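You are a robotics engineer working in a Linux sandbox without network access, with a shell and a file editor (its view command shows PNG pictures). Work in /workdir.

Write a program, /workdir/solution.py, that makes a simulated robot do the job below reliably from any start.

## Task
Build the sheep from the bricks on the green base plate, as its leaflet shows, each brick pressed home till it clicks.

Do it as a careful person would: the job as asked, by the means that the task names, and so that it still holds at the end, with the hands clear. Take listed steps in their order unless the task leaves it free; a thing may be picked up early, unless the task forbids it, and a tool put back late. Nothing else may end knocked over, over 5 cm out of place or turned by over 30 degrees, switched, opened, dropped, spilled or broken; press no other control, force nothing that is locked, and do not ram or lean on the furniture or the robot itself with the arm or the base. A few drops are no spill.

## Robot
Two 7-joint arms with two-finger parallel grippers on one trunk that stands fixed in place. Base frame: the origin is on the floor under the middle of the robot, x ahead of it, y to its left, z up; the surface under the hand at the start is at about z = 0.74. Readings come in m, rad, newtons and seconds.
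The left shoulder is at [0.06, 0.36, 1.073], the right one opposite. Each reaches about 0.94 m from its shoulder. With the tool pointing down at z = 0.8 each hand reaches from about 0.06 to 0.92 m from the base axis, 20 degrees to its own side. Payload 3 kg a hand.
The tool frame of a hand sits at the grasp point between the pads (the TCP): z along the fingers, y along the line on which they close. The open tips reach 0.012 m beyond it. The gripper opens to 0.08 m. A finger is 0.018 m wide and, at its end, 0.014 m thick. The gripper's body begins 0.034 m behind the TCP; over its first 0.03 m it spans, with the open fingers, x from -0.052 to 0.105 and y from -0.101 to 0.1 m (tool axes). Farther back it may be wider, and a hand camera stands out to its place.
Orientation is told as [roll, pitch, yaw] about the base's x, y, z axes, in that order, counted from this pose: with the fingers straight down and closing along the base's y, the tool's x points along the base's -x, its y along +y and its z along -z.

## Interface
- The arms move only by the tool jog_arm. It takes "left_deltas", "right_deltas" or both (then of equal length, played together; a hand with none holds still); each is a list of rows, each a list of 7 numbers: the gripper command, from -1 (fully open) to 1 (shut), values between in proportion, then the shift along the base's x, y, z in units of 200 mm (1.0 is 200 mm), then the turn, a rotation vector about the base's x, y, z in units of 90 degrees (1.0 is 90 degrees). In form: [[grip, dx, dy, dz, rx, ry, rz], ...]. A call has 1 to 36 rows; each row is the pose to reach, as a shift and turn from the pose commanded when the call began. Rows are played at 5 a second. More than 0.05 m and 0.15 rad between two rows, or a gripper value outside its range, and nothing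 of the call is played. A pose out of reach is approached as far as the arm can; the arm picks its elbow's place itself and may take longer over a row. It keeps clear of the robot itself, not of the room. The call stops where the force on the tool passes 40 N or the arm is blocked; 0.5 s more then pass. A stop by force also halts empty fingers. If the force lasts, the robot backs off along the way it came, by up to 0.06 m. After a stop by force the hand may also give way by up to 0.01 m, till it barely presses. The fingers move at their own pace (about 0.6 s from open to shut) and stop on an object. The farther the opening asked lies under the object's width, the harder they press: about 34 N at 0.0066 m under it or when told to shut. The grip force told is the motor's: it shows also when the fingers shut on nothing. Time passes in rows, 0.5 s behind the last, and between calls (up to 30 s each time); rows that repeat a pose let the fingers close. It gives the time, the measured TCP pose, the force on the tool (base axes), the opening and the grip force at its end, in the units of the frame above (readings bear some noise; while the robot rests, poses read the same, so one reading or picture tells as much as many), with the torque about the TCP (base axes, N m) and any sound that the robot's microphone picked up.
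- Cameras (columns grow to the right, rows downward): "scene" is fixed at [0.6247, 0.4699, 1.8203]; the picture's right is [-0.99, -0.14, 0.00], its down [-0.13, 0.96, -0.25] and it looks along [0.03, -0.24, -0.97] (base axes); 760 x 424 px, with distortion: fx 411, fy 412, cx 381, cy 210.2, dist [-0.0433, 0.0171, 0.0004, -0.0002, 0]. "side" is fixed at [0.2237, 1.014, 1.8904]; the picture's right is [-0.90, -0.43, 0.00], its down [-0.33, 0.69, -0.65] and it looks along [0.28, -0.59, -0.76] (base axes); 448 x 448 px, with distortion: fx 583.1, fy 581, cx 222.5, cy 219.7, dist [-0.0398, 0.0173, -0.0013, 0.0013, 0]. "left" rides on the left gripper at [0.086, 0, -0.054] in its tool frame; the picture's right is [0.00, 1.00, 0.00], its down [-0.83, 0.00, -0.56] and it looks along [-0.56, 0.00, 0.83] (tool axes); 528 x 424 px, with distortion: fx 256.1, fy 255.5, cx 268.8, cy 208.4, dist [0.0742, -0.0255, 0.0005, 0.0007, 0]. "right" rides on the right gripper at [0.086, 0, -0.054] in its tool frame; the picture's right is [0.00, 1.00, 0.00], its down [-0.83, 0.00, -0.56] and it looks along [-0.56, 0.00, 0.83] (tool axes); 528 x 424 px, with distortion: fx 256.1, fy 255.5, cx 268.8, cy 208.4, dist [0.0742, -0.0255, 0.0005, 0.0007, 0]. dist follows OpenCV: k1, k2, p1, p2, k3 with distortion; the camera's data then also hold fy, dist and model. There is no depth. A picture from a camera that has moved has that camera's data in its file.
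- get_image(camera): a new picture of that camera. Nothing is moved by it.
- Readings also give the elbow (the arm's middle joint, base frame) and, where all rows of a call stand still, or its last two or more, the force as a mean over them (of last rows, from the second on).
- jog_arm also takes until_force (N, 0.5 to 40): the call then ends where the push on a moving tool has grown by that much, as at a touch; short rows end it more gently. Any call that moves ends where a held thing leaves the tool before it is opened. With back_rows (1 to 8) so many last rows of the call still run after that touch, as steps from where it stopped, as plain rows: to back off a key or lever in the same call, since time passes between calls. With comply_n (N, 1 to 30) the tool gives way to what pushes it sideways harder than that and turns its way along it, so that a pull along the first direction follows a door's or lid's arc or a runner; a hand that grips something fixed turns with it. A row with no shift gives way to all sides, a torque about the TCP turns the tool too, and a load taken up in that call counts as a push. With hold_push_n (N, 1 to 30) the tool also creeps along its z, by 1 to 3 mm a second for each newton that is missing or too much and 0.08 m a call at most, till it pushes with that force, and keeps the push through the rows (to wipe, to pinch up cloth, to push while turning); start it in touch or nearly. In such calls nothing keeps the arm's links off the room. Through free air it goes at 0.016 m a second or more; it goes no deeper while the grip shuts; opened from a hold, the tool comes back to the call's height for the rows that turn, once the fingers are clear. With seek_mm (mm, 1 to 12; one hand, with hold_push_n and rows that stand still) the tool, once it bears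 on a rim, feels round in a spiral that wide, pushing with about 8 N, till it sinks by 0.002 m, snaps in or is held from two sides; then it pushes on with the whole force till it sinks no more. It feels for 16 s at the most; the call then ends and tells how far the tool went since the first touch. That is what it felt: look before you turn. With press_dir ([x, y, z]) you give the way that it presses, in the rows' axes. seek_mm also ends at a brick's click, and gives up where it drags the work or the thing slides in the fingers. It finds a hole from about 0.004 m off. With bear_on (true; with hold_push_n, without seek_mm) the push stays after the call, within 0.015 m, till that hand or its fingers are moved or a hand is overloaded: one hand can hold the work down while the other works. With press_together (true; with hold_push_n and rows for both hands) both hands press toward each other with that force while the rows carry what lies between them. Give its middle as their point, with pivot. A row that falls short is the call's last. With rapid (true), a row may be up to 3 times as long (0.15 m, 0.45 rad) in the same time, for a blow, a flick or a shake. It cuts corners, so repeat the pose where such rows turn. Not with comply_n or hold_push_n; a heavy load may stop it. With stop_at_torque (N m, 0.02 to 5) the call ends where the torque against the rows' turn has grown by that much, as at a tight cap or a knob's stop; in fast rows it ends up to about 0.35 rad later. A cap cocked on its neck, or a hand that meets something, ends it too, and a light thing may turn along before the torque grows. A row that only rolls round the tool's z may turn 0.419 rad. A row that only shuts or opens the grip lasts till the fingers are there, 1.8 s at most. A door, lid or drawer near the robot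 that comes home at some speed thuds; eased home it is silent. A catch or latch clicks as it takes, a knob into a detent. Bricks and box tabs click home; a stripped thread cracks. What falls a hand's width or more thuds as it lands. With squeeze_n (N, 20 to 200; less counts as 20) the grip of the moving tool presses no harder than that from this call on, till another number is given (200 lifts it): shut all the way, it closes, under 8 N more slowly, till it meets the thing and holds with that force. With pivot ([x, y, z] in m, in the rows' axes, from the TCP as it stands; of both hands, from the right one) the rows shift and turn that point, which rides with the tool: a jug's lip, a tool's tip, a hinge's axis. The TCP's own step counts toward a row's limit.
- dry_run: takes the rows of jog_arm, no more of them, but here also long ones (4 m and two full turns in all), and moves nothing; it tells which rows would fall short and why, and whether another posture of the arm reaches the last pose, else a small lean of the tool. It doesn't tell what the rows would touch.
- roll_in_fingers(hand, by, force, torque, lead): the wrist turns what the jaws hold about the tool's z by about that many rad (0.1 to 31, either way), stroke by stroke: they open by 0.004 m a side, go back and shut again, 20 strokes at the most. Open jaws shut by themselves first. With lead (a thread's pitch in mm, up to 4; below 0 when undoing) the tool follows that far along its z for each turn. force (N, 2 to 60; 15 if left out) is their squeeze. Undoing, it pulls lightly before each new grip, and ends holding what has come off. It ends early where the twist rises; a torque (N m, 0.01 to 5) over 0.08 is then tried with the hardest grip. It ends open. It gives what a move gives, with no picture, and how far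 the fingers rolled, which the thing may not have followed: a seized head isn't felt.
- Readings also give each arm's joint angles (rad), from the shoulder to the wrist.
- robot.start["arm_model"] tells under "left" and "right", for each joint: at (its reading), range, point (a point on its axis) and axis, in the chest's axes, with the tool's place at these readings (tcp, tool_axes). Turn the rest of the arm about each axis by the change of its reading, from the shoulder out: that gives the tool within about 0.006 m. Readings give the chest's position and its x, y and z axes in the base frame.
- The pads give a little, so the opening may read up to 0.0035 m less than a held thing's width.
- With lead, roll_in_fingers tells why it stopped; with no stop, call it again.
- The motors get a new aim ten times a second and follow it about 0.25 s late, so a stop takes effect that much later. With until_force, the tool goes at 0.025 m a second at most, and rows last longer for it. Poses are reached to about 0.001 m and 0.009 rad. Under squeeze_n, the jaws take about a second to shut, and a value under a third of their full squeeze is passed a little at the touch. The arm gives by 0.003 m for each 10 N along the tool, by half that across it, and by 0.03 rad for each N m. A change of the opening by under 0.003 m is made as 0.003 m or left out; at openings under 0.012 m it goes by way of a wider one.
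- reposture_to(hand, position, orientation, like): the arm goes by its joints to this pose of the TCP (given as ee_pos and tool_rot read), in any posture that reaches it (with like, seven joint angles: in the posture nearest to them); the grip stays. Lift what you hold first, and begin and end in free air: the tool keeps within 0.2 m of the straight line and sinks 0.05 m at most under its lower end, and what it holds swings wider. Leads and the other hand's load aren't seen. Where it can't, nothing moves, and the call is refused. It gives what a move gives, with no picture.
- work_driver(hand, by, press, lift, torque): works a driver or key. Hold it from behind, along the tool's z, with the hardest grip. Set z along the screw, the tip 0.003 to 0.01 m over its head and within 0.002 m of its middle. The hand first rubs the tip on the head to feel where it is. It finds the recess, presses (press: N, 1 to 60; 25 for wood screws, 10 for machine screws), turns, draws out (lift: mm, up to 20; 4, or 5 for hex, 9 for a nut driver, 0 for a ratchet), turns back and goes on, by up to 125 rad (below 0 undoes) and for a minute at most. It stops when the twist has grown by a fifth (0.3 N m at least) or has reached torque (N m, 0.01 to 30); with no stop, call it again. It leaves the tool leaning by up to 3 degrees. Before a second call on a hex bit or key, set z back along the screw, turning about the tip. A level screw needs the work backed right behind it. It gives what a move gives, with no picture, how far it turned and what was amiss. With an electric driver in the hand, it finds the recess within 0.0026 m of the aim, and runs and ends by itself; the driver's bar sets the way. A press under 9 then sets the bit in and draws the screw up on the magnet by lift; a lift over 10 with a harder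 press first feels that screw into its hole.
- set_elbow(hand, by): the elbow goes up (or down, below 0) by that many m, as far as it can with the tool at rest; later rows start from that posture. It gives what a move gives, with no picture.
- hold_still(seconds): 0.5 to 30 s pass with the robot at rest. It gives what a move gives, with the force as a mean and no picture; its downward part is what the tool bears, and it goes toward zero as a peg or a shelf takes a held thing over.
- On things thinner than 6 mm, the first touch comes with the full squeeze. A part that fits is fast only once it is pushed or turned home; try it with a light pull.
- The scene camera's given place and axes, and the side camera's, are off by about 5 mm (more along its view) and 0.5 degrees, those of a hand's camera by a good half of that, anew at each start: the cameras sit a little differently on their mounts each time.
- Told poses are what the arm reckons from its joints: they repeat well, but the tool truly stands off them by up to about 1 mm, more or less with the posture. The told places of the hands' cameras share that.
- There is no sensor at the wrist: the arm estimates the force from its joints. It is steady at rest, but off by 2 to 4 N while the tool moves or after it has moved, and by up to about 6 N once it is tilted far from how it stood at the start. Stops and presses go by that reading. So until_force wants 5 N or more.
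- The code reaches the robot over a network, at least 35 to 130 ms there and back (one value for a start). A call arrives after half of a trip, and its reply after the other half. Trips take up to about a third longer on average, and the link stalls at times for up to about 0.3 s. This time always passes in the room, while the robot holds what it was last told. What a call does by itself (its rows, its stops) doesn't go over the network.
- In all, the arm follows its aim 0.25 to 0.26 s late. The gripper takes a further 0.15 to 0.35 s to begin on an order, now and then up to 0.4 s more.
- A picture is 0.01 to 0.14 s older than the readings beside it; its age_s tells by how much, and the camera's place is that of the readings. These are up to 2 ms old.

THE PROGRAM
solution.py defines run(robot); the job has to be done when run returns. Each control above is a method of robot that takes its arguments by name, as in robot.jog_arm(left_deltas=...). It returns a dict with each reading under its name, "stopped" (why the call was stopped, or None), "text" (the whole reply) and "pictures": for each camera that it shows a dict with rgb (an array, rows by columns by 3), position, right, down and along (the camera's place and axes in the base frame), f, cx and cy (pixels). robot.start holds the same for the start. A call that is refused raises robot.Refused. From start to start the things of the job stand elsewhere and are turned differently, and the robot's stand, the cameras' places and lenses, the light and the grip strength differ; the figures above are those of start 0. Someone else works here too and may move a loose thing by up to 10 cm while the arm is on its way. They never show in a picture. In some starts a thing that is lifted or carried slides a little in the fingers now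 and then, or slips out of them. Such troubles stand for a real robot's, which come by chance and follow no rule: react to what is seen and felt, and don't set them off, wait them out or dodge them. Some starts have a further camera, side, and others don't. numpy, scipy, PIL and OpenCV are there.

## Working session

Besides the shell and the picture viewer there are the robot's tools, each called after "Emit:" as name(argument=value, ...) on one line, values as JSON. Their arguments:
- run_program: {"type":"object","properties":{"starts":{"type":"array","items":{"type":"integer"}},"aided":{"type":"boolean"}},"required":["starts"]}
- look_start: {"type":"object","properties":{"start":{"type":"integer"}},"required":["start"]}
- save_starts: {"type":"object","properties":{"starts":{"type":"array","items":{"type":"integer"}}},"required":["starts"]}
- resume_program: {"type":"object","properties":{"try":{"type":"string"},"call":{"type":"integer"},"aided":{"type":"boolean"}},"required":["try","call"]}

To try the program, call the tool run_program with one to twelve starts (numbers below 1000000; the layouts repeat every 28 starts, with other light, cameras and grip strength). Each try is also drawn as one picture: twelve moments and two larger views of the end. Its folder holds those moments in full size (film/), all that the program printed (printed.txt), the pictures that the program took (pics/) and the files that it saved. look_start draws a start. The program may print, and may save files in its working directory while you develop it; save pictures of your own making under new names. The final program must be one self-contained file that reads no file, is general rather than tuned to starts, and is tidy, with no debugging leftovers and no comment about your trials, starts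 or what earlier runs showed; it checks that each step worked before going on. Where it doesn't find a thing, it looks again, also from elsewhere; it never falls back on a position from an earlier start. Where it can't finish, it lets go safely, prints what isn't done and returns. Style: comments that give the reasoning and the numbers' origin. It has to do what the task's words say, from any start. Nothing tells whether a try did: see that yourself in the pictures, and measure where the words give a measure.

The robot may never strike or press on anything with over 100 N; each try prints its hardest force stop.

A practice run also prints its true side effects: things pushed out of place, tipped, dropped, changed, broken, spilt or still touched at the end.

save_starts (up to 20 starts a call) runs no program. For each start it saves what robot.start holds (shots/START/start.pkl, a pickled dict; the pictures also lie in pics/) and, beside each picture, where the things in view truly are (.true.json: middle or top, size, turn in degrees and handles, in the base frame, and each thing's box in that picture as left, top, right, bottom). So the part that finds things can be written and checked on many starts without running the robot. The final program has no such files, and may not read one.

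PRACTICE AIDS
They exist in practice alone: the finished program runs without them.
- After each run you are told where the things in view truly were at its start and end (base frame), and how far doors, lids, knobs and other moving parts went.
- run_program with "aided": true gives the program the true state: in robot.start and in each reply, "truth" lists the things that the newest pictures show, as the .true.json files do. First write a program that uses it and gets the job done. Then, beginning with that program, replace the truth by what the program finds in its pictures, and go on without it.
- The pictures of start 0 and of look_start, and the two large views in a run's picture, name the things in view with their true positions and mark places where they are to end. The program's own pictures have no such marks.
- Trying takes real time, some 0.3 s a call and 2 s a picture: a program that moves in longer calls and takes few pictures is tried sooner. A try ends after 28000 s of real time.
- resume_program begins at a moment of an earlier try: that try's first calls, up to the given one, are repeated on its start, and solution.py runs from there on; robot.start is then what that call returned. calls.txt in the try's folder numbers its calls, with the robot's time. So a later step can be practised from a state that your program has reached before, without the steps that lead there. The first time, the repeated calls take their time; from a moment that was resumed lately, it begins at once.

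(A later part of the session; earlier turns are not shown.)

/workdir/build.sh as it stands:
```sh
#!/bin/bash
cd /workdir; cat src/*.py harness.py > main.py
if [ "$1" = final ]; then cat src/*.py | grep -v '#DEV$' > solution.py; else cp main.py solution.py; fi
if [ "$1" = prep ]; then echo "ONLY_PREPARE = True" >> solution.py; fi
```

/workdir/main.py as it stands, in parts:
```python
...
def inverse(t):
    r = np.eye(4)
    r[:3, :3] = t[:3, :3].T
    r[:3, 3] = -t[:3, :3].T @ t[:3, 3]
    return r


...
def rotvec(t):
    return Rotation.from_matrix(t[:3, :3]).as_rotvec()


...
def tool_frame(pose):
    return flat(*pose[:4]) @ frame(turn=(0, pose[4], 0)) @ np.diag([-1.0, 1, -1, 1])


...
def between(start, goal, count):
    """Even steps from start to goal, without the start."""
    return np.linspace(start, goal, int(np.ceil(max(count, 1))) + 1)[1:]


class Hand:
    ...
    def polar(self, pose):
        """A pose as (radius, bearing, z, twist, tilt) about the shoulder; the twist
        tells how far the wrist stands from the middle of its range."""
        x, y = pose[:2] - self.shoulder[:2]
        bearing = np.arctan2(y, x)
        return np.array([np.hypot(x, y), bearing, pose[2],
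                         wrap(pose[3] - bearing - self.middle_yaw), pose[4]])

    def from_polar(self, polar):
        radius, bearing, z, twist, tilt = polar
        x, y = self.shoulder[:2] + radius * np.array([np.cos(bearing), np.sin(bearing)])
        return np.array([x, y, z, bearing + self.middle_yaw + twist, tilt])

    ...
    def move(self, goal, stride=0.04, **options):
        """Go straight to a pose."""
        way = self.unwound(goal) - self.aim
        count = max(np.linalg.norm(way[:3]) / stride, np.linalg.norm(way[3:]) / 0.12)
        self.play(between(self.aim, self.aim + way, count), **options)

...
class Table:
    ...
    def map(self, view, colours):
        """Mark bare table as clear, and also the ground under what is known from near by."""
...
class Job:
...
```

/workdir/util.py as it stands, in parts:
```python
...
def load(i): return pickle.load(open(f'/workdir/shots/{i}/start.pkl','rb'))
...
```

```bash
cd /workdir && cat src/g_job.py harness.py
```

```text
# ----------------------------------------------------------------------------
# The job
# ----------------------------------------------------------------------------

HIGH = TABLE + 0.31  # from here the fingertips pass over the cards, 0.27 m high
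HARDEST = 32         # newtons for a press; the arm stops by itself at 40
TRIES = 12           # for each brick; righting a fallen one takes up to four of them
HOME = 0.0016        # a brick this near its seat is home; unclicked, it stands 2.7 mm higher or more


def search_offsets(grasps):
    """Where to try a brick, in the tool's x and y: at its seat as seen, and then all
    round. Studs catch it within 0.8 mm; the ring widens with each new grasp."""
    angles = np.pi * (grasps / 4 + np.array([0, 1, 0.5, 1.5]))
    return np.vstack([(0, 0), (0.0008 + 0.0004 * (grasps % 4)) * np.c_[np.cos(angles), np.sin(angles)]])


def check_hold(view, hand):
    """See that the brick still sits in the jaws as it was picked, or has merely slid
    straight up or down. The sight of it on the table was surer than one from so
    aslant, so only such a slide is taken over from this picture."""
    shape = hand.load.shape
    # Counted about the grasp point, in the tool's axes.
    model = shape.model.moved(hand.held)
    edges = view.edges_of(model, view.tool)
    spread = [0.0015, 0.0004, 0.0006, 0.004, 0.012, 0.06 if shape.form == "round" else 0.004]
    slides = np.array([raised(view.tool, height) for height in np.arange(-0.011, 0.005, 0.0003)])
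    swivels = np.array([view.tool @ frame((x, 0, z), (0, pitch, 0)) for x, z, pitch in itertools.product(
        steps_within(0.008, 0.0007), steps_within(0.008, 0.0007), steps_within(0.3, 0.03))])
    slide = best_pose(view, edges, slides)
    still, slid_down, swivelled = (fit_in_space([view], model, pose, spread)[1]
                                   for pose in (view.tool, slide, best_pose(view, edges, swivels)))
    trace('held', round(still, 2), 'slid', round(slid_down, 2), round(1000 * (slide - view.tool)[2, 3], 1), 'swivel', round(swivelled, 2), six(inverse(view.tool) @ best_pose(view, edges, swivels)))  #DEV
    if max(still, slid_down) < max(POOR_FIT, 0.75 * swivelled):
        raise Snag(f"the {hand.load.name} doesn't sit right in the fingers")
    # The camera's own error can feign a slide of 1 mm.
    if slid_down > still + 0.05 and abs(slide[2, 3] - view.tool[2, 3]) > 0.0012:
        hand.held = inverse(view.tool) @ slide @ hand.held


class Job:
    def __init__(self, robot):
        # The hand that does the building comes first.
        self.hands = [Hand(robot, "left"), Hand(robot, "right")]
        self.active, self.table = self.hands[0], Table()
        self.fallen = None  # the Lost of a brick that has yet to be found and righted
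        self.grasps = dict.fromkeys(SHEEP, 0)

    @property
    def builder(self):
        return self.hands[0]

    # -- Getting about -------------------------------------------------------

    def go(self, hand, goal):
        """Rise, cross over everything, and come down to a pose."""
        try:
            way = route(hand, self.table, goal)
            if way[0, 2] > hand.aim[2] + 0.001:
                hand.move(way[0], 0.02)
            hand.sweep(way[1:])
            if way[-1, 2] > goal[2] + 0.0001:
                hand.move(goal, 0.02)
        except OutOfReach:
            hand.unreached.append(hand.unwound(goal))
            raise

    def rest(self, hand):
        """Put a hand high up at its own side, out of the other's way."""
        pose = hand.from_polar([0.42, 0.55 * np.sign(hand.shoulder[1]), HIGH, 0, 0])
        if np.linalg.norm(pose[:3] - hand.pose[:3]) > 0.01:
            self.go(hand, pose)

    def travel(self, hand, goal):
        self.rest(self.hands[1 - self.hands.index(hand)])
        self.active = hand
        self.go(hand, goal)

    # -- Looking round -------------------------------------------------------

    def look_from(self, hand, pose):
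        self.travel(hand, pose)
        view = hand.look()
        self.table.absorb(view)
        trace_table(self.table)  #DEV
        return view

    def looker(self, spot, within):
        """The hand in use if the spot is within its range, else the nearer one."""
        if self.active.load or np.linalg.norm((spot - self.active.shoulder)[:2]) < within:
            return self.active
        return min(self.hands, key=lambda hand: np.linalg.norm(spot - hand.shoulder))

    def look_at(self, spot, distance):
        hand = self.looker(spot, 0.95)
        return self.look_from(hand, vantage(hand, self.table, np.array([*spot[:2], TABLE]), distance))

    def survey(self, nearer=0.0):
        """Views of the whole table, by turns straight down and a little ahead."""
        for row, y in enumerate((-0.27, 0.66, 0.36, 0.06)):
            hand = min(self.hands, key=lambda hand: abs(y - hand.shoulder[1]))
            if hand is self.active or not self.active.load:
                for x, tilt in ((0.58, 0.6), (0.68, 0.26))[::1 if row % 2 else -1]:
                    yield self.look_from(hand, np.array([x - nearer, y * (1 - nearer), HIGH, 0, tilt]))

    def inspect(self, distance):
        """Look closer at each brick that was seen from farther off than this allows."""
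        visited = []
        while far := [brick for brick in self.table.bricks if brick.distance > 1.35 * distance
                      and all(np.linalg.norm(brick.place - place) > 0.02 for place in visited)]:
            brick = max(far, key=lambda brick: brick.place[1])
            visited.append(brick.place)
            group = [other.place for other in far if np.linalg.norm(other.place - brick.place) < 0.7 * distance]
            self.look_at(np.mean(group, axis=0), distance)
            brick.doubtful = True

    def locate_plate(self):
        table = self.table
        if table.plate is not None:
            for distance in (0.3, 0.4):
                if table.seek_plate(self.look_at(table.plate[:3, 3], distance)):
                    return
        if not any(table.seek_plate(view) for nearer in (0, 0.1) for view in self.survey(nearer)):
            raise Snag("the base plate can't be found")

    def loose(self, step):
        """The loose bricks of a step's kind; if none is known, it is looked for."""
        def known():
            return [brick for brick in self.table.bricks
                    if brick.kind == step.kind and not (brick.doubtful or brick.stray)]

        if not known():
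            self.inspect(0.22)
        if not known():
            any(known() for nearer in (0.1, 0) for _ in self.survey(nearer))
        if not known():
            # It may have been taken for another.
            self.inspect(0.15)
        if not known():
            raise Lost(step, None)
        return sorted(known(), key=lambda brick: np.linalg.norm(brick.place - self.table.plate[:3, 3]))

    def prepare(self):
        list(self.survey())
        self.locate_plate()
        self.inspect(0.22)

    def choose_builder(self):
        """The hand nearest to the plate builds, with its camera calibrated on that."""
        table = self.table
        self.hands.sort(key=lambda hand: np.linalg.norm(table.plate[:3, 3] - hand.shoulder))
        hand, model = self.builder, BUILT[table.built]
        if not hand.levelled:
            height = model.studs[:, 2].max() + 0.068
            poses = [pose_of(table.plate @ tool_frame([0, 0, height, yaw, 0])) for yaw in (0, np.pi)]
            hand.asked_opening = FULL_OPENING
            self.travel(hand, min(poses, key=lambda pose: abs(hand.polar(pose)[3])))
            view = hand.look()
            table.track_plate(view)
            before = hand.mount  #DEV
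            hand.mount, hand.levelled = level_mount(view, hand.opening, model, table.plate), True
            trace('levelled', six(hand.mount @ inverse(before)))  #DEV

    # -- Picking up and laying down ------------------------------------------

    def among_others(self, brick):
        return self.table.obstacles(bricks=[other for other in self.table.bricks if other is not brick])

    def direct_grasp(self, brick, step):
        return first_possible(direct_grasps(self.builder, self.table, brick, step), self.among_others(brick))

    def fetching_grasp(self, brick, _step):
        return first_possible(fetching_grasps(self.hands, brick), self.among_others(brick))

    def hover(self, brick, step, choose):
        """Go over a brick and look at it from there, till the grasp that choose gives
        for it is right below the hand. Gives that grasp."""
        table, grasp = self.table, choose(brick, step)
        for _ in range(3):
            hand = grasp.hand
            trace('pick', step.name, hand.side, grasp.pose.round(3), 'opening', grasp.opening)  #DEV
            hand.asked_opening = FULL_OPENING
            view = self.look_from(hand, grasp.pose + HOVER * UP)
            brick = next((new for new in table.bricks if new.kind == brick.kind and new.overlaps(brick)), brick)
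            pose, quality = fit_on_table(view, brick.shape.model, brick.pose)
            trace('hover', round(quality, 2), brick in table.bricks)  #DEV
            if brick not in table.bricks or quality < GOOD_FIT:
                brick.doubtful = True
                raise Snag(f"the {step.name} isn't where it was")
            table.bricks.remove(brick)
            brick = Brick(brick.kind, pose, np.linalg.norm(brick.place - view.eye))
            table.bricks.append(brick)
            grasp = choose(brick, step)
            if not grasp:
                break
            if grasp.hand is hand and is_near(grasp.pose + HOVER * UP, hand.pose, 0.012, 0.2):
                return grasp
        raise Snag(f"no grasp will do for the {step.name}")

    def pick(self, grasp, step):
        """From above a grasp, go down and take its brick."""
        hand = grasp.hand
        hand.move(grasp.pose + 0.035 * UP)
        hand.set_opening(grasp.opening)
        self.table.bricks.remove(grasp.brick)
        arrived = hand.lower(grasp.pose)
        if arrived:
            hand.set_opening(0)
        trace_hand(hand, 'shut')  #DEV
        if not (arrived and grasp.width - 0.004 < hand.opening < grasp.width + 0.003):
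            hand.let_go(grasp.opening)
            raise Lost(step, grasp.brick.place)
        hand.load, hand.held = step, squared(step.shape, inverse(hand.tool) @ grasp.lying)
        self.fallen = None

    def lay_down(self, hand):
        """Lay the held brick on a free spot, from where it can go onto its seat."""
        step = hand.load
        pose, laid = laying_pose(hand, *resting_place(hand, self.builder, self.table))
        trace('lay down', pose.round(3), 'stray' * bool(laid.stray))  #DEV
        self.travel(hand, pose + 0.03 * UP)
        hand.lower(pose)
        trace_hand(hand, 'laid')  #DEV
        hand.let_go(hand.opening + 2 * JAW_ROOM)
        if laid.stray:
            raise Lost(step, laid.place)
        self.table.bricks.append(Brick(step.kind, flat(*laid.pose[:2, 3], TABLE, yaw_of(laid.pose)), 0.25))

    def shift(self, brick, step):
        """Move a brick to a better place; tells whether it could be got at."""
        if not self.fetching_grasp(brick, step):
            return False
        self.pick(self.hover(brick, step, self.fetching_grasp), step)
        self.lay_down(self.active)
        return True

    def make_room(self):
        """Move the bricks that the growing sheep would shut in, while they can be got at."""
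        table = self.table
        for brick in list(table.bricks):
            last = next((later for later in SHEEP[:table.built:-1] if later.kind == brick.kind), None)
            near = np.linalg.norm(brick.place - table.plate[:3, 3]) < 0.25
            if last and near and brick in table.bricks and not (brick.doubtful or brick.stray):
                grasps = direct_grasps(self.builder, table, brick, last)
                if not first_possible(grasps, table.obstacles(SHEEP.index(last), [])):
                    self.shift(brick, last)

    def take(self, step):
        """Get a brick for this step into the builder's hand. One that lies out of reach or
        hemmed in is first moved, or else its nearest neighbour is."""
        for _ in range(4):
            bricks = self.loose(step)
            for brick in bricks:
                if self.direct_grasp(brick, step):
                    return self.pick(self.hover(brick, step, self.direct_grasp), step)
            gaps = {other: np.linalg.norm(other.place - bricks[0].place) for other in self.table.bricks}
            near = sorted((other for other in gaps if gaps[other] < 0.12 and not other.stray), key=gaps.get)
            uses = {later.kind: later for later in SHEEP[self.table.built:][::-1]}
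            if not any(self.shift(brick, uses[brick.kind]) for brick in bricks + near if brick.kind in uses):
                break
        raise Snag(f"the {step.name} can't be got at")

    # -- Building ------------------------------------------------------------

    def sight_seat(self, step):
        """From one picture, the builder's pose that would have its brick home."""
        hand = self.builder
        view = hand.look()
        check_hold(view, hand)
        self.table.track_plate(view)
        seat = self.table.plate @ step.seat
        trace('sight', six(inverse(seat) @ view.tool @ hand.held), truth_rel(step))  #DEV
        return hand.unwound(pose_bringing(hand.held, seat))

    def press(self, home, limit):
        """Press down from just over the studs till it clicks, or up to a force."""
        hand = self.builder
        hand.sounds, unloaded = [], hand.force
        outward = np.array([*(home[:2] - hand.shoulder[:2]) / hand.polar(home)[0], 0, 0, 0])
        with contextlib.suppress(Stopped):
            hand.move(home + 0.002 * UP, 0.002)
            trace_hand(hand, 'touch', home)  #DEV
            for _ in range(10):
                force, height = hand.force - unloaded, hand.pose[2] - home[2]
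                if force[2] > limit or (hand.sounds and height < 0.001) or height < -0.012:
                    break
                # The arm gives 0.4 mm a newton, and bulges outward as it does; so it is
                # drawn in by as much, and yields to what still pushes it sideways.
                depth = np.clip(0.0004 * (limit + 1 - force[2]), 0.001, 0.003)
                hand.move(hand.aim - depth * (UP + 0.3 * outward) + 0.0002 * np.array([*force[:2], 0, 0, 0]))
                trace_hand(hand, 'press', home)  #DEV
        hand.move(hand.pose + 0.0003 * UP)
        trace_hand(hand, 'eased', home)  #DEV

    def caught(self, step):
        """Whether the studs hold the brick though it isn't home. Lifting it would then
        lift the light base plate too; so it is only nudged, to see if the plate follows."""
        hand, table = self.builder, self.table
        start, model = hand.pose, BUILT[table.built]
        nudge = 0.004 * table.plate[:2, :3] @ (step.aside if step.aside.any() else (0, 1, 0))
        table.track_plate(hand.look())
        hand.move(start + (0, 0, 0.0015, 0, 0))
        hand.move(start + (*nudge, 0.0015, 0, 0), 0.002)
        view = hand.look()
        plate, _ = fit_on_table(view, model, table.plate, 0.006, 0.05, view.carried)
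        followed = (plate @ step.seat - table.plate @ step.seat)[:2, 3] @ nudge / (nudge @ nudge)
        trace('caught', round(followed, 2), truth_rel(step))  #DEV
        table.plate = plate
        return followed > 0.5

    def push_on(self, step, home):
        """Push the held brick onto its studs; tells whether they have taken it."""
        hand = self.builder
        # Each stud takes about 2.8 N.
        for limit in (min(12 + 3 * len(step.studs_under(BUILT[self.table.built].studs)), HARDEST), HARDEST):
            self.press(home, limit)
            if hand.sounds:
                return True
            if not self.caught(step):
                return False
            home = np.array([*hand.pose[:2], *home[2:]])
        return True

    def tamp(self, step):
        """Press a brick that sits on its seat home with the shut fingers; tells if it is."""
        hand, table = self.builder, self.table
        x, y, z = apply(step.seat, step.shape.model.studs.mean(axis=0))
        poses = [pose_of(table.plate @ tool_frame([x, y, z + STUD_HEIGHT + tip_depth(tilt), yaw, tilt]))
                 for yaw, tilt in (grip[3:] for grip in seating_grips(step))]
        home = hand.unwound(min(poses, key=lambda pose: abs(hand.polar(pose) - hand.polar(hand.pose))[3:].sum()))
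        hand.asked_opening = 0
        self.travel(hand, home + 0.03 * UP)
        hand.set_opening(0)
        hand.lower(home + 0.007 * UP)
        self.press(home, HARDEST)
        done = "click" in hand.sounds or hand.pose[2] - home[2] < HOME
        trace('tamp', done, truth_rel(step))  #DEV
        hand.move(hand.aim + 0.04 * UP, 0.01)
        return done

    def seat(self, step):
        """Put the held brick on its seat, press it home and let go."""
        hand, table = self.builder, self.table
        top = BUILT[table.built].studs[:, 2].max() + STUD_HEIGHT
        above = (max(top - step.seat[2, 3], STUD_HEIGHT) + 0.014) * UP
        self.travel(hand, pose_bringing(hand.held, table.plate @ step.seat) + above)
        home = self.sight_seat(step)
        # It passes its neighbour 2 mm off, and closes up only just over the studs.
        aside = np.array([*(0.002 * table.plate[:3, :3] @ step.aside), 0, 0])
        hand.move(home + aside + above - 0.004 * UP)
        self.grasps[step] += 1
        for x, y in search_offsets(self.grasps[step] - 1):
            hand.move(hand.aim + max(home[2] + 0.009 - hand.aim[2], 0) * UP, 0.005)
            hand.move(home + aside + 0.009 * UP, 0.005, until_force=12)
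            home = self.sight_seat(step)
            aim = home + (*apply(flat(0, 0, 0, home[3]), (x, y, 0)), 0, 0)
            hand.move(aim + 0.0065 * UP)
            trace_hand(hand, f'over {1000 * x:.1f},{1000 * y:.1f}', home)  #DEV
            if self.push_on(step, aim):
                break
        else:
            raise Snag(f"the {step.name} won't go onto its studs")
        # A pop tells that a joint below has come open, which a push from above shuts again.
        clicked = set(hand.sounds) == {"click"} and hand.pose[2] - home[2] < HOME
        hand.let_go(hand.opening + JAW_ROOM)
        if not (clicked or self.tamp(step)):
            raise Lost(step, home[:3])
        self.confirm(step)

    def confirm(self, step):
        """Count a brick as built in, unless its seat is seen to be empty."""
        table, view = self.table, self.builder.look()
        brick = Brick(step.kind, table.plate @ step.seat)
        colours, outline = table.colours(view, []), grown(brick.outline(view), -2)
        empty = (outline & (colours.table | colours.masks["green"])).sum() / max(outline.sum(), 1)
        trace('confirm', round(empty, 2), truth_rel(step))  #DEV
        if empty > 0.3:
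            raise Lost(step, brick.place)
        table.built += 1
        table.track_plate(view)

    # -- After a mishap ------------------------------------------------------

    def look_round(self, step, spot):
        """The brick of a step as it lies near a spot, seen from all sides; or None."""
        table, hand, views = self.table, self.looker(spot, 0.7), []
        hand.asked_opening = FULL_OPENING
        spot = np.array([*spot[:2], TABLE + 0.02])
        yaws = yaw_of(table.plate) + np.arange(4) * np.pi / 2
        poses = [vantage(hand, table, spot, 0.25)]
        for yaw in sorted(yaws, key=lambda yaw: hand.polar(np.array([*spot, yaw, 0]))[3]):
            with contextlib.suppress(Snag):
                poses.append(vantage(hand, table, spot, 0.19, [yaw, yaw - 0.4, yaw + 0.4], 0))
        for pose in poses:
            self.travel(hand, pose)
            views.append(hand.look())
        return fallen_brick(views, table, step.kind, spot)

    def likely_spots(self, step, spot):
        """Where to look for a fallen brick: near where it was lost, then everywhere."""
        table, bricks = self.table, self.table.bricks
        nearby = [] if spot is None else (self.look_at(spot, distance) for distance in (0.3, 0.42))
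        for view in itertools.chain(nearby, self.survey()):
            # A brick that has fallen over may be taken for one of another kind.
            table.bricks = bricks
            strange = strange_spot(view, table, step.kind[0])
            trace('strange', strange, 'lost at', spot)  #DEV
            if strange is not None:
                yield strange
            if spot is not None:
                # From above, it doesn't show against the sheep.
                yield spot
                spot = None

    def gather(self):
        """Find the fallen brick. If it sits on its seat, press it home; if it doesn't
        stand on the table, take it and lay it down, which brings it nearer to upright."""
        table, step = self.table, self.fallen.step
        for spot in self.likely_spots(step, self.fallen.spot):
            if brick := self.look_round(step, spot):
                break
        else:
            self.fallen = None
            raise Snag(f"no {step.name} can be found")
        self.fallen.spot = brick.place
        trace('found', step.name, 'stray', brick.stray, six(brick.pose), truth_near(brick))  #DEV
        if step is SHEEP[table.built] and sits_on(brick, table.plate @ step.seat) and self.tamp(step):
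            self.fallen = None
            return self.confirm(step)
        table.bricks = [other for other in table.bricks if other.stray or not other.overlaps(brick) or brick.stray] + [brick]
        if not brick.stray:
            self.fallen = None
        elif grasp := self.fetching_grasp(brick, step):
            trace('pick stray', grasp.hand.side, grasp.pose.round(3), 'opening', grasp.opening)  #DEV
            self.travel(grasp.hand, grasp.pose + HOVER * UP)
            self.pick(grasp, step)
            self.lay_down(grasp.hand)
        else:
            raise Snag(f"the fallen {step.name} can't be got at")

    def recover(self):
        """After a snag: see what has changed, lay down what is held, gather what has fallen."""
        table, hand = self.table, self.active
        bricks = [brick for brick in table.bricks if not brick.stray]
        if not (hand.load or self.fallen):
            self.look_at(hand.pose[:3], 0.3)
        if table.plate_moved or self.fallen or not hand.load:
            self.locate_plate()
        if hand.load:
            self.lay_down(hand)
        elif self.fallen:
            table.bricks = bricks
            self.gather()

    def persist(self, action, *arguments):
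        """Do something, starting afresh after each snag."""
        for attempt in range(TRIES):
            try:
                if attempt:
                    self.recover()
                return action(*arguments)
            except Snag as snag:
                trace('SNAG', snag)  #DEV
                last = snag
                if isinstance(snag, Lost):
                    self.fallen = snag
        raise last

    def add(self, step):
        if self.table.built == SHEEP.index(step):
            trace('=====', self.table.built, step.name)  #DEV
            self.choose_builder()
            self.make_room()
            self.take(step)
            self.seat(step)

    def leave(self):
        """Let go of anything held, and take both hands away."""
        for hand in (self.active, *self.hands):
            with contextlib.suppress(Snag):
                if hand.load:
                    self.lay_down(hand)
            with contextlib.suppress(Snag):
                if hand.load:
                    # With no better place for it, it is set down where it is.
                    hand.lower(laying_pose(hand, hand.pose[:3], hand.pose[3])[0])
                    hand.let_go(hand.opening + JAW_ROOM)
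                self.rest(hand)


def run(robot):
    job = Job(robot)
    try:
        job.persist(job.prepare)
        for step in SHEEP:
            job.persist(job.add, step)
        print("The sheep is built.")
    except Snag as snag:
        print(f"Giving up: {snag}. Not built in:", ", ".join(step.name for step in SHEEP[job.table.built:]))
    job.leave()


# ======== dev harness (never in the final file) ========
import pickle, time, traceback
np.set_printoptions(suppress=True, linewidth=250, precision=4)
LOG = None; SPY = None; JOB = None
def trace(*a):
    if LOG: print(f'[{SPY.ncall} v{SPY.npic}]', *a, file=LOG, flush=True)
def six(t): return ' '.join(f'{v*1000:.2f}' for v in t[:3,3])+' | '+' '.join(f'{v*1000:.0f}' for v in rotvec(t))
def trace_hand(h, tag, home=None):
    trace(tag, 'off', ((h.pose-h.aim)*1000).round(1), 'to home', None if home is None else ((h.pose-h.unwound(home))*1000).round(2), 'F', h.force, 'o', h.opening, h.sounds)
def trace_table(t):
    bad=[]
    if SPY and SPY.truth:
        for b in t.bricks:
            x=min(SPY.truth,key=lambda x:np.linalg.norm(x['centre'][:2]-b.place[:2]))
            d=np.linalg.norm(x['centre'][:2]-b.place[:2])
            if d<0.03 and (kind_of(x['name'])!=b.kind or d>0.004): bad.append((b.kind,kind_of(x['name']),float(round(d,3)),float(round(b.distance,2))))
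    trace('table', len(t.bricks), 'far', sum(b.distance>0.3 for b in t.bricks), 'doubt', sum(b.doubtful for b in t.bricks), 'plate', None if t.plate is None else t.plate[:2,3].round(3), bad or '')
def truth_rel(step):
    if not SPY.truth: return ''
    p=[x for x in SPY.truth if 'base plate' in x['name']]; b=[x for x in SPY.truth if kind_of(x['name'])==step.kind]
    if not p or not b: return ''
    P=flat(*p[0]['centre'][:2],TABLE,JOB.table.heading+wrap(np.radians(p[0]['yaw'])-JOB.table.heading,np.pi)); s=(P@step.seat)
    x=min(b,key=lambda x:np.linalg.norm(x['centre']-s[:3,3])); r=apply(inverse(s),x['centre'])-(0,0,(step.shape.height+0.004)/2)
    return f"TRUE {(r*1000).round(0)} tilt {x['tilt']}"
class Spy:
    def __init__(s, robot):
        s.robot, s.start, s.Refused = robot, robot.start, robot.Refused
        s.truth = robot.start.get('truth'); s.npic = 0; s.ncall = 0
    def __getattr__(s, name):
        def call(**kw):
            r = getattr(s.robot, name)(**kw); s.ncall += 1
            if name == 'get_image':
                s.npic += 1; s.truth = r.get('truth')
                pickle.dump(dict(pic=r['pictures'][kw['camera']], truth=r.get('truth'), **getattr(s, 'meta', {})), open(f'v{s.npic:03d}.pkl', 'wb'))
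            if name != 'get_image':
                for h in ('left','right'):
                    if h+'_deltas' in kw or kw.get('hand')==h: print(s.ncall,name[:3],h[0],r[h+'_ee_pos'],r[h+'_tool_rot'],r[h+'_joint angles'],r[h+'_elbow'],file=JLOG,flush=True)
            if r.get('stopped') or r.get('heard'): trace('reply', r.get('stopped'), r.get('heard'))
            return r
        return call
_look = Hand.look
def look(s):
    s.robot.meta = dict(tool=s.tool, mount=s.mount, opening=s.opening, side=s.side, held=s.held, load=SHEEP.index(s.load) if s.load else None, plate=JOB.table.plate, built=JOB.table.built)
    return _look(s)
Hand.look = look
_init = Job.__init__
def init(s, robot):
    global JOB; JOB = s; _init(s, robot)
Job.__init__ = init
_prepare = Job.prepare
def prepare(s):
    _prepare(s); t=s.table
    pickle.dump(dict(clear=t.clear,heights=t.heights,plate=t.plate,bricks=[(b.kind,b.pose,b.distance,b.doubtful) for b in t.bricks]),open('table.pkl','wb'))
    if ONLY_PREPARE: raise KeyboardInterrupt
Job.prepare = prepare
NAMES={'two-by-two brick':'2x2 brick','two-by-three brick':'2x3 brick','two-by-four brick':'2x4 brick','one-by-two brick':'1x2 brick','two-by-two sloped brick':'slope','round brick':'round brick','two-by-two building plate':'2x2 plate','two-by-four building plate':'2x4 plate','two-by-six building plate':'2x6 plate','one-by-four building plate':'1x4 plate','base plate':'10x6 base plate'}
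def kind_of(n):
    c,r=n.split(' ',1); return (c,NAMES.get(r))
def truth_near(brick):
    b=[x for x in SPY.truth or [] if kind_of(x['name'])==brick.kind]
    if not b: return ''
    x=min(b,key=lambda x:np.linalg.norm(x['centre']-brick.place)); return f"TRUE off {((brick.place-x['centre'])*1000).round(0)} tilt {x['tilt']} mine {np.degrees(np.arccos(np.clip(brick.pose[2,2],-1,1))):.0f}"
_fallen_brick = fallen_brick
def fallen_brick(views, table, kind, spot):
    if SPY:
        pickle.dump(dict(views=list(range(SPY.npic-len(views)+1,SPY.npic+1)),kind=kind,spot=spot,plate=table.plate,built=table.built,clear=table.clear,top=table.top,heights=table.heights,bricks=[(b.kind,b.pose,b.distance,b.doubtful) for b in table.bricks]),open(f'fall{SPY.npic:03d}.pkl','wb'))
    if STOP_AT_FALL: raise KeyboardInterrupt
    return _fallen_brick(views, table, kind, spot)
STOP_AT_FALL = False
ONLY_PREPARE = False
TRIES = 7
_run = run
def run(robot):
    global LOG, SPY, JLOG; JLOG=open('joints.txt','w'); LOG = open('log.txt','w'); SPY = Spy(robot); t0=time.time()
    try: _run(SPY)
    except KeyboardInterrupt: pass
    except Exception: trace(traceback.format_exc()); print(traceback.format_exc()[-300:])
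    trace('END', JOB.table.built, 'real', round(time.time()-t0), 'cpu', round(time.process_time()))
```

```bash
cd /workdir && cat t_wrist.py exp4.py t_plan.py t_map.py t_snag.py kin.py; python -c "
import pickle
s=pickle.load(open('shots/0/start.pkl','rb'))
import numpy as np
m=s['arm_model']['left']
for k,v in m.items(): print(k,v)
"
```

```text
from main import *
import glob,re,util
class R: pass
r=R(); r.start=util.load(0); H={'l':Hand(r,'left'),'r':Hand(r,'right')}
m=r.start['arm_model']['left']; P=np.array(m['point']); print('L1',np.linalg.norm(P[3]-P[1]),'L2',np.linalg.norm(P[5]-P[3]),P.round(3).tolist(),m['at'])
def model(h,pose):
    tool=tool_frame(pose); axis=tool[:3,2]
    out=pose[:3]-0.207*axis-h.shoulder
    aside=out-axis*(out@axis); aside/=np.linalg.norm(aside); w=out-0.088*aside; D=np.linalg.norm(w)
    el=np.arcsin(-w[2]/D)+np.arccos(np.clip((0.393**2+D*D-0.327**2)/(2*0.393*D),-1,1))+0.21
    b=np.arctan2(w[1],w[0]); F=flat(0,0,0,b)@frame(turn=(0,el,0))   # x along the forearm, z outward/up
    x,s,z=axis@F[:3,:3]; a=np.arctan2(-z,x)
    f=F[:3,0]-axis*(F[:3,0]@axis)
    tw=lambda v: wrap(np.arctan2(-v@tool[:3,1],-v@tool[:3,0])-h.middle_yaw)
    return a,np.arcsin(s),h.polar(pose)[3],tw(aside),tw(f)
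rows=[]
for f in sorted(glob.glob('runs/016*/joints.txt')+glob.glob('runs/020*/joints.txt')+glob.glob('runs/022*/joints.txt')):
    bad={int(l[1:].split()[0]) for l in open(f.replace('joints','log')) if 'SNAG the' in l and 'stopped' in l}
    first=min(bad,default=1e9)
    for l in open(f):
        n=int(l.split()[0]); h=H[l.split()[2]]; a=[[float(x) for x in g.split(',')] for g in re.findall(r'\[(.*?)\]',l)]
        if n>first: break
        tool=frame(a[0],Rotation.from_euler('xyz',a[1]).as_rotvec())@tool_frame(np.zeros(5)); pose=pose_of(tool)
        mm=r.start['arm_model'][h.side]; q=np.array(a[2]); q7=(np.mean(mm['range'][6])-q[6])*-np.sign(mm['axis'][6][2])
        rows.append((*model(h,pose),q[2],q[4],q[5],q7,n==first,pose[4],h.polar(pose)[0]))
A=np.array(rows); A=A[np.unique(A[:,[0,1,2]].round(1),axis=0,return_index=True)[1]] if 0 else A
flat_=np.abs(A[:,10])<0.02; print('vertical: a-q6',np.percentile((A[:,0]-A[:,7])[flat_],[1,50,99]).round(2),'min a',A[flat_,0].min(),'tw-q7',np.percentile((A[:,2]+A[:,8])[flat_],[1,50,99]).round(2),np.percentile((A[:,2]-A[:,8])[flat_],[1,50,99]).round(2))
seen=set()
for x in A[np.argsort(A[:,0])]:
    k=(round(x[0]*8),round(abs(x[1])*6))
    if (x[0]<0.3 and abs(x[10])>0.05 and k not in seen) or x[9]: seen.add(k); print('a s',x[:2].round(2),'tw',x[2:5].round(2),'q3 5 6 7',x[5:9].round(2),'BAD'*int(x[9]),x[10:].round(2))

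# injected drops from a half-built state
def drops(robot):
    job=Job(robot); t=job.table; 
    job.persist(job.prepare); rng=np.random.default_rng(int(t.plate[0,3]*100)+SEED)
    for step in SHEEP[:rng.choice(BUILTS)]: job.persist(job.add,step)
    kinds=[s for s in SHEEP[t.built:]]; rng.shuffle(kinds)
    for n,step in enumerate((kinds*3)[:DROPS]):
        trace('##### drop',n,step.name)
        def drop():
            b=job.loose(step)[0]
            if not job.fetching_grasp(b,step): return
            job.pick(job.hover(b,step,job.fetching_grasp),step); h=job.active
            mode=MODES[n%len(MODES)]
            if mode=='table':
                spot,yaw=resting_place(h,job.builder,t); z=rng.uniform(0.06,0.14); pose=np.array([*spot[:2],TABLE+z,h.polar(np.array([*spot,0,0]))[1]+np.pi,rng.uniform(0.9,1.5)])
            else:
                p=apply(t.plate,(rng.uniform(-.07,.07),rng.uniform(-.03,.03),0)); top=BUILT[t.built].studs[:,2].max()
                pose=np.array([*p[:2],TABLE+top+0.04,yaw_of(t.plate)+np.pi*rng.integers(2)+rng.normal(0,.4),0])
                if not h.reaches(pose): pose[3]+=np.pi
            job.travel(h,pose); h.load=None; h.set_opening(0.08); h.move(h.aim+0.03*UP)
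            job.fallen=Lost(step,pose[:3])
        try:
            job.persist(drop)
            def after():
                if job.fallen: raise Snag('begin')
            job.persist(after); trace('##### OK')
        except Snag as e: trace('##### FAILED',e); job.fallen=None
    job.leave()
_run=drops

SEED=0; BUILTS=[1,2,3,5]; DROPS=8; MODES=['table','sheep']
# offline test of the planner with true layouts
from main import *
import util,sys,time
class R: pass
def setup(i):
    r=R(); r.start=util.load(i); job=Job(r); t=job.table
    for x in util.truth(i):
        k=kind_of(x['name']); p=flat(*x['centre'][:2],TABLE,np.radians(x['yaw']))
        if k[0]=='green': t.plate=slid(p,0,0,t.heading+wrap(yaw_of(p)-t.heading,np.pi)-yaw_of(p))
        else: t.bricks.append(Brick(k,p,0.2))
    t.heights[:]=TABLE; t.heights[MAP_SPOTS[...,0]<0.27]+=0.04
    return job
def put(h,pose): h.pose=h.aim=h.unwound(pose); h.tool=tool_frame(pose)
def sim(job,first=0):
    t=job.table; out=[]; hi=[0]
    def go(h,goal):
        try:
            w=route(h,t,goal)
            if h.load: hi.append(w[:,2].max()-TABLE)
        except Snag: out.append(f'NOROUTE {h.side} {h.pose.round(2)} {goal.round(2)}')
        put(h,goal)
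    def grab(g,step):
        h=g.hand; h.opening=h.asked_opening=0.08; go(h,g.pose+HOVER*UP); put(h,g.pose); t.bricks.remove(g.brick); h.load,h.held=step,g.held; h.opening=g.width; h.asked_opening=0; return h
    def move(b,step,why):
        g=job.fetching_grasp(b,step)
        if not g: out.append(f'NOFETCH {step.name} {b.place[:2]}'); return False
        h=grab(g,step)
        try: pose,laid=laying_pose(h,*resting_place(h,job.builder,t))
        except Snag: out.append('NOPLACE'); h.load=None; return False
        go(h,pose+0.03*UP); h.load=None
        if laid.stray: out.append('STRAY')
        t.bricks.append(Brick(step.kind,flat(*laid.pose[:2,3],TABLE,yaw_of(laid.pose)))); out.append(f'{why}{h.side[0]}{np.degrees(g.pose[4]):.0f}/{np.degrees(wrap(yaw_of(tool_frame(g.pose)@g.held)-yaw_of(b.pose))):.0f}({step.name[-9:]}{"X" if abs(g.held[1,0])>0.9 else ""})'); return True
    job.hands.sort(key=lambda hand: np.linalg.norm(t.plate[:3, 3] - hand.shoulder))
    for b in list(t.bricks):
        last=next((l for l in SHEEP[:0:-1] if l.kind==b.kind),None)
        if np.linalg.norm(b.place-t.plate[:3,3])<0.25 and not first_possible(direct_grasps(job.builder,t,b,last),t.obstacles(SHEEP.index(last),[])): move(b,last,'room:')
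    for n,step in enumerate(SHEEP):
        t.built=n; bs=[b for b in t.bricks if b.kind==step.kind]
        if not bs: continue
        g=next((g for b in bs if (g:=job.direct_grasp(b,step))),None)
        if not g:
            if not any(move(b,step,'') for b in bs): t.bricks.remove(bs[0]); continue
            g=job.direct_grasp(t.bricks[-1],step)
        if not g: out.append(f'NODIRECT {n}'); continue
        h=grab(g,step)
        top = BUILT[n].studs[:, 2].max() + STUD_HEIGHT
        go(h,pose_bringing(h.held, t.plate @ step.seat)+(max(top - step.seat[2, 3], STUD_HEIGHT) + 0.014) * UP); h.load=None
        if n==14: out.append(f'Y{np.degrees(g.pose[4]):.0f}')
    return out+[f'top {max(hi):.2f}']
if __name__=='__main__':
  for i in (map(int,sys.argv[1:]) if sys.argv[1:] else range(28)):
    t0=time.time(); print(i,*sim(setup(i)),f'{time.time()-t0:.1f}s',flush=True)
from main import *
import sys,util
from t_replay import draw
from viz import sheet
class R: pass
def job_of(run,f='table.pkl'):
    i=int(run.split('start')[1]); r=R(); r.start=util.load(i%28); job=Job(r); t=job.table; d=pickle.load(open(f'runs/{run}/{f}','rb'))
    t.clear,t.heights,t.plate=d['clear'],d['heights'],d['plate']; t.bricks=[Brick(k,p,di) for k,p,di,_ in d['bricks']]; t.built=d.get('built',0); t.top=d.get('top',t.clear); t.heading=yaw_of(t.plate)
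    return job,d
if __name__=='__main__':
    job,d=job_of(sys.argv[1]); sheet([draw(job.table)],1)
    b=max((b for b in job.table.bricks if b.kind[1]=='2x4 brick'),key=lambda b:b.place[0]); print(b.place,b.distance)
    ob=job.among_others(b)
    for g in fetching_grasps(job.hands,b)[:12]:
        tool=tool_frame(g.pose); hover=g.pose+HOVER*UP; eye=(tool_frame(hover)@g.hand.mount)[:3,3]
        print(g.pose.round(3),g.fits,g.hand.reaches(hover),[round(ob.lift_needed(p,0.0015),3) for p in (apply(tool,hand_points(g.opening)),apply(tool_frame(hover),hand_points(0.08)),apply(tool@g.held,b.shape.hull.surface(0.008))+(0,0,0.001),between(b.place+(0,0,0.025),eye,12))])
import sys,re
run=sys.argv[1]; J={}
for l in open(f'runs/{run}/joints.txt'):
    n=int(l.split()[0]); a=[[float(x) for x in g.split(',')] for g in re.findall(r'\[(.*?)\]',l)]; J[n]=(l.split()[1:3],a)
last=None;k=0
for l in open(f'runs/{run}/log.txt'):
    if re.search(r'#####|SNAG|found|pick stray|lay down',l):
        n=int(l[1:].split()[0]); msg=l.split(']',1)[1].strip()
        msg=msg.replace('the left arm stopped: left hand out of reach, approached as far as it can','OOR').replace('the left arm stopped: left hand out of reach','OOR')[:110]
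        if msg==last and 'SNAG' in msg: continue
        last=msg; ex=''
        if 'OOR' in msg or 'stopped' in msg and n in J: a=J[n][1]; ex=f'{[round(x,2) for x in a[0]]} {[round(x,2) for x in a[1]]} q {[round(x,1) for x in a[2]]}'; msg=msg[:40]
        print(n,msg,ex)
import numpy as np
from scipy.spatial.transform import Rotation as Rot
R0=np.diag([-1.,1,-1])
def rod(a,t):
    K=np.array([[0,-a[2],a[1]],[a[2],0,-a[0]],[-a[1],a[0],0]]); return np.eye(3)+np.sin(t)*K+(1-np.cos(t))*K@K
class Arm:
    def __init__(s,start,h):
        m=start['arm_model'][h]; c=np.array(start['chest position'])
        s.q0=np.array(m['at']); s.lim=np.array(m['range']); s.pt=np.array(m['point'])+c; s.ax=np.array(m['axis']); s.ax/=np.linalg.norm(s.ax,axis=1)[:,None]
        s.p=np.array(m['tcp'])+c; s.R=np.array(m['tool_axes']).T
    def fk(s,q):
        R=np.eye(3);t=np.zeros(3);A=[];P=[]
        for i in range(7):
            a=R@s.ax[i];p=R@s.pt[i]+t;A.append(a);P.append(p)
            Q=rod(a,q[i]-s.q0[i]); R=Q@R; t=Q@(t-p)+p
        p=R@s.p+t;A=np.array(A);P=np.array(P)
        return p,R@s.R,np.vstack([np.cross(A,p-P).T,A.T]),P
    def ik(s,p,R,q=None,n=100):
        q=s.q0.copy() if q is None else np.array(q,float)
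        for _ in range(n):
            a,B,J,_=s.fk(q); e=np.r_[p-a,Rot.from_matrix(R@B.T).as_rotvec()]
            if np.abs(e).max()<1e-4: break
            d=J.T@np.linalg.solve(J@J.T+1e-3*np.eye(6),e); d*=min(1,0.3/np.abs(d).max())
            q=np.clip(q+d,s.lim[:,0],s.lim[:,1])
        return q,np.linalg.norm(e[:3]),np.linalg.norm(e[3:])
at [-0.08098, -0.44331, 0.03875, 2.57209, 0.0199, 1.01299, -0.0562]
range [[-2.86234, 2.86234], [-1.72788, 1.72788], [-2.86234, 2.86234], [0.10472, 3.03687], [-2.86234, 2.86234], [-0.57596, 3.12414], [-3.64774, 2.07694]]
point [[0.06, 0.36, 0.0], [0.06, 0.36, 0.0], [-0.0751, 0.349, 0.2855], [-0.0006, 0.3519, 0.3208], [0.3683, 0.3711, 0.1874], [0.3683, 0.3711, 0.1874], [0.4561, 0.3761, 0.0804]]
axis [[0.0, 0.0, -1.0], [-0.081, 0.9967, 0.0], [0.4275, 0.0347, -0.9033], [-0.0461, 0.9988, 0.0166], [-0.8469, -0.0479, 0.5296], [-0.0566, 0.9984, -0.0003], [0.0003, 0.0003, 1.0]]
slides [False, False, False, False, False, False, False]
tcp [0.4561, 0.376, -0.0196]
tool_axes [[-1.0, -0.0005, 0.0003], [-0.0005, 1.0, -0.0003], [-0.0003, -0.0003, -1.0]]
```

```bash
cd /workdir && cat > exp5.py <<'EOF'

# dry-run reach survey
def survey_reach(robot):
    job=Job(robot); h=job.hands[0]; rng=np.random.default_rng(1); out=[]
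    h.move(h.from_polar([0.55,0,0.9,0,0]))
    robot.set_elbow(hand='left',by=0.2)
    for n in range(700):
        goal=np.array([rng.uniform(0.28,0.88),rng.uniform(-0.9,0.9),rng.choice([0.765,0.8]),rng.uniform(-2.8,2.8),rng.uniform(-0.55,1.4)])
        start=h.polar(h.aim); up=goal+(0,0,0.06,0,0)
        way=[*between(start,up,10),goal,up,*between(up,start,10)]
        back=inverse(h.commanded)
        rows=[[0,*(p[:3]-h.commanded[:3,3])/0.2,*rotvec(tool_frame(p)@back)/(np.pi/2)] for p in map(h.from_polar,way)]
        try: r=robot.dry_run(left_deltas=rows); text=r['text']
        except robot.Refused as e: text='REFUSED '+str(e)
        out.append((goal,text))
    pickle.dump(out,open('reach.pkl','wb'))
_run=survey_reach
EOF
./build.sh; cat main.py exp5.py > solution.py
```

```text
(no output)
```

Emit:
run_program(starts=[0])

```text
start 0: the program ran to its end; ended at 3 s after 3 calls; force stops 0; side effects: none; picture: runs/023_start0/film.png
truly, at the start (base frame, m): green base plate middle [0.678, 0.313, 0.745], turned 41.0 degrees; black two-by-two brick middle [0.625, 0.576, 0.752], turned 101.0 degrees; black two-by-two brick middle [0.467, -0.011, 0.752], turned 179.0 degrees; white two-by-six building plate middle [0.744, -0.069, 0.745], turned -66.0 degrees; white two-by-four brick middle [0.832, 0.516, 0.752], turned 71.0 degrees; white two-by-four brick middle [0.605, 0.495, 0.752], turned 12.0 degrees; white two-by-four brick middle [0.513, 0.304, 0.752], turned 99.0 degrees; white two-by-two sloped brick middle [0.503, 0.465, 0.752], turned 66.0 degrees; white two-by-two brick middle [0.443, 0.182, 0.752], turned 150.0 degrees; white two-by-four building plate middle [0.447, 0.384, 0.745], turned 86.0 degrees; red two-by-two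 building plate middle [0.562, 0.003, 0.745], turned -78.0 degrees; black two-by-three brick middle [0.525, 0.201, 0.752], turned -9.0 degrees; black one-by-four building plate middle [0.716, 0.491, 0.745], turned 132.0 degrees; black two-by-two sloped brick middle [0.511, 0.119, 0.752], turned 79.0 degrees; white one-by-two brick middle [0.402, 0.419, 0.752], turned -93.0 degrees; yellow round brick middle [0.547, -0.132, 0.752], turned -100.0 degrees
truly, at the end (base frame, m): green base plate middle [0.678, 0.313, 0.745], turned 41.0 degrees; black two-by-two brick middle [0.625, 0.576, 0.752], turned 101.0 degrees; black two-by-two brick middle [0.467, -0.011, 0.752], turned 179.0 degrees; white two-by-six building plate middle [0.744, -0.069, 0.745], turned -66.0 degrees; white two-by-four brick middle [0.832, 0.516, 0.752], turned 71.0 degrees; white two-by-four brick middle [0.605, 0.495, 0.752], turned 12.0 degrees; white two-by-four brick middle [0.513, 0.304, 0.752], turned 99.0 degrees; white two-by-two sloped brick middle [0.503, 0.465, 0.752], turned 66.0 degrees; white two-by-two brick middle [0.443, 0.182, 0.752], turned 150.0 degrees; white two-by-four building plate middle [0.447, 0.384, 0.745], turned 86.0 degrees; red two-by-two building plate middle [0.562, 0.003, 0.745], turned -78.0 degrees; black two-by-three brick middle [0.525, 0.201, 0.752], turned -9.0 degrees; black one-by-four building plate middle [0.716, 0.491, 0.745], turned 132.0 degrees; black two-by-two sloped brick middle [0.511, 0.119, 0.752], turned 79.0 degrees; white one-by-two brick middle [0.402, 0.419, 0.752], turned -93.0 degrees; yellow round brick middle [0.547, -0.132, 0.752], turned -100.0 degrees
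", line 1983, in call
    if h+'_deltas' in kw or kw.get('hand')==h: print(s.ncall,name[:3],h[0],r[h+'_ee_pos'],r[h+'_tool_rot'],r[h+'_joint angles'],r[h+'_elbow'],file=JLOG,flush=True)
                                                                           ~^^^^^^^^^^^^^
KeyError: 'left_ee_pos'
```

```bash
cd /workdir && python - <<'EOF'
s=open('harness.py').read()
s=s.replace("if name != 'get_image':","if name not in ('get_image','dry_run'):")
open('harness.py','w').write(s)
EOF
./build.sh; cat main.py exp5.py > solution.py
```

```text
(no output)
```

Emit:
run_program(starts=[0])

```text
start 0: the program ran to its end; ended at 84 s after 702 calls; force stops 0; side effects: none; picture: runs/024_start0/film.png
truly, at the start (base frame, m): green base plate middle [0.678, 0.313, 0.745], turned 41.0 degrees; black two-by-two brick middle [0.625, 0.576, 0.752], turned 101.0 degrees; black two-by-two brick middle [0.467, -0.011, 0.752], turned 179.0 degrees; white two-by-six building plate middle [0.744, -0.069, 0.745], turned -66.0 degrees; white two-by-four brick middle [0.832, 0.516, 0.752], turned 71.0 degrees; white two-by-four brick middle [0.605, 0.495, 0.752], turned 12.0 degrees; white two-by-four brick middle [0.513, 0.304, 0.752], turned 99.0 degrees; white two-by-two sloped brick middle [0.503, 0.465, 0.752], turned 66.0 degrees; white two-by-two brick middle [0.443, 0.182, 0.752], turned 150.0 degrees; white two-by-four building plate middle [0.447, 0.384, 0.745], turned 86.0 degrees; red two-by-two building plate middle [0.562, 0.003, 0.745], turned -78.0 degrees; black two-by-three brick middle [0.525, 0.201, 0.752], turned -9.0 degrees; black one-by-four building plate middle [0.716, 0.491, 0.745], turned 132.0 degrees; black two-by-two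 sloped brick middle [0.511, 0.119, 0.752], turned 79.0 degrees; white one-by-two brick middle [0.402, 0.419, 0.752], turned -93.0 degrees; yellow round brick middle [0.547, -0.132, 0.752], turned -100.0 degrees
truly, at the end (base frame, m): green base plate middle [0.678, 0.313, 0.745], turned 41.0 degrees; black two-by-two brick middle [0.625, 0.576, 0.752], turned 101.0 degrees; black two-by-two brick middle [0.467, -0.011, 0.752], turned 179.0 degrees; white two-by-six building plate middle [0.744, -0.069, 0.745], turned -66.0 degrees; white two-by-four brick middle [0.832, 0.516, 0.752], turned 71.0 degrees; white two-by-four brick middle [0.605, 0.495, 0.752], turned 12.0 degrees; white two-by-four brick middle [0.513, 0.304, 0.752], turned 99.0 degrees; white two-by-two sloped brick middle [0.503, 0.465, 0.752], turned 66.0 degrees; white two-by-two brick middle [0.443, 0.182, 0.752], turned 150.0 degrees; white two-by-four building plate middle [0.447, 0.384, 0.745], turned 86.0 degrees; red two-by-two building plate middle [0.562, 0.003, 0.745], turned -78.0 degrees; black two-by-three brick middle [0.525, 0.201, 0.752], turned -9.0 degrees; black one-by-four building plate middle [0.716, 0.491, 0.745], turned 132.0 degrees; black two-by-two sloped brick middle [0.511, 0.119, 0.752], turned 79.0 degrees; white one-by-two brick middle [0.402, 0.419, 0.752], turned -93.0 degrees; yellow round brick middle [0.547, -0.132, 0.752], turned -100.0 degrees
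```

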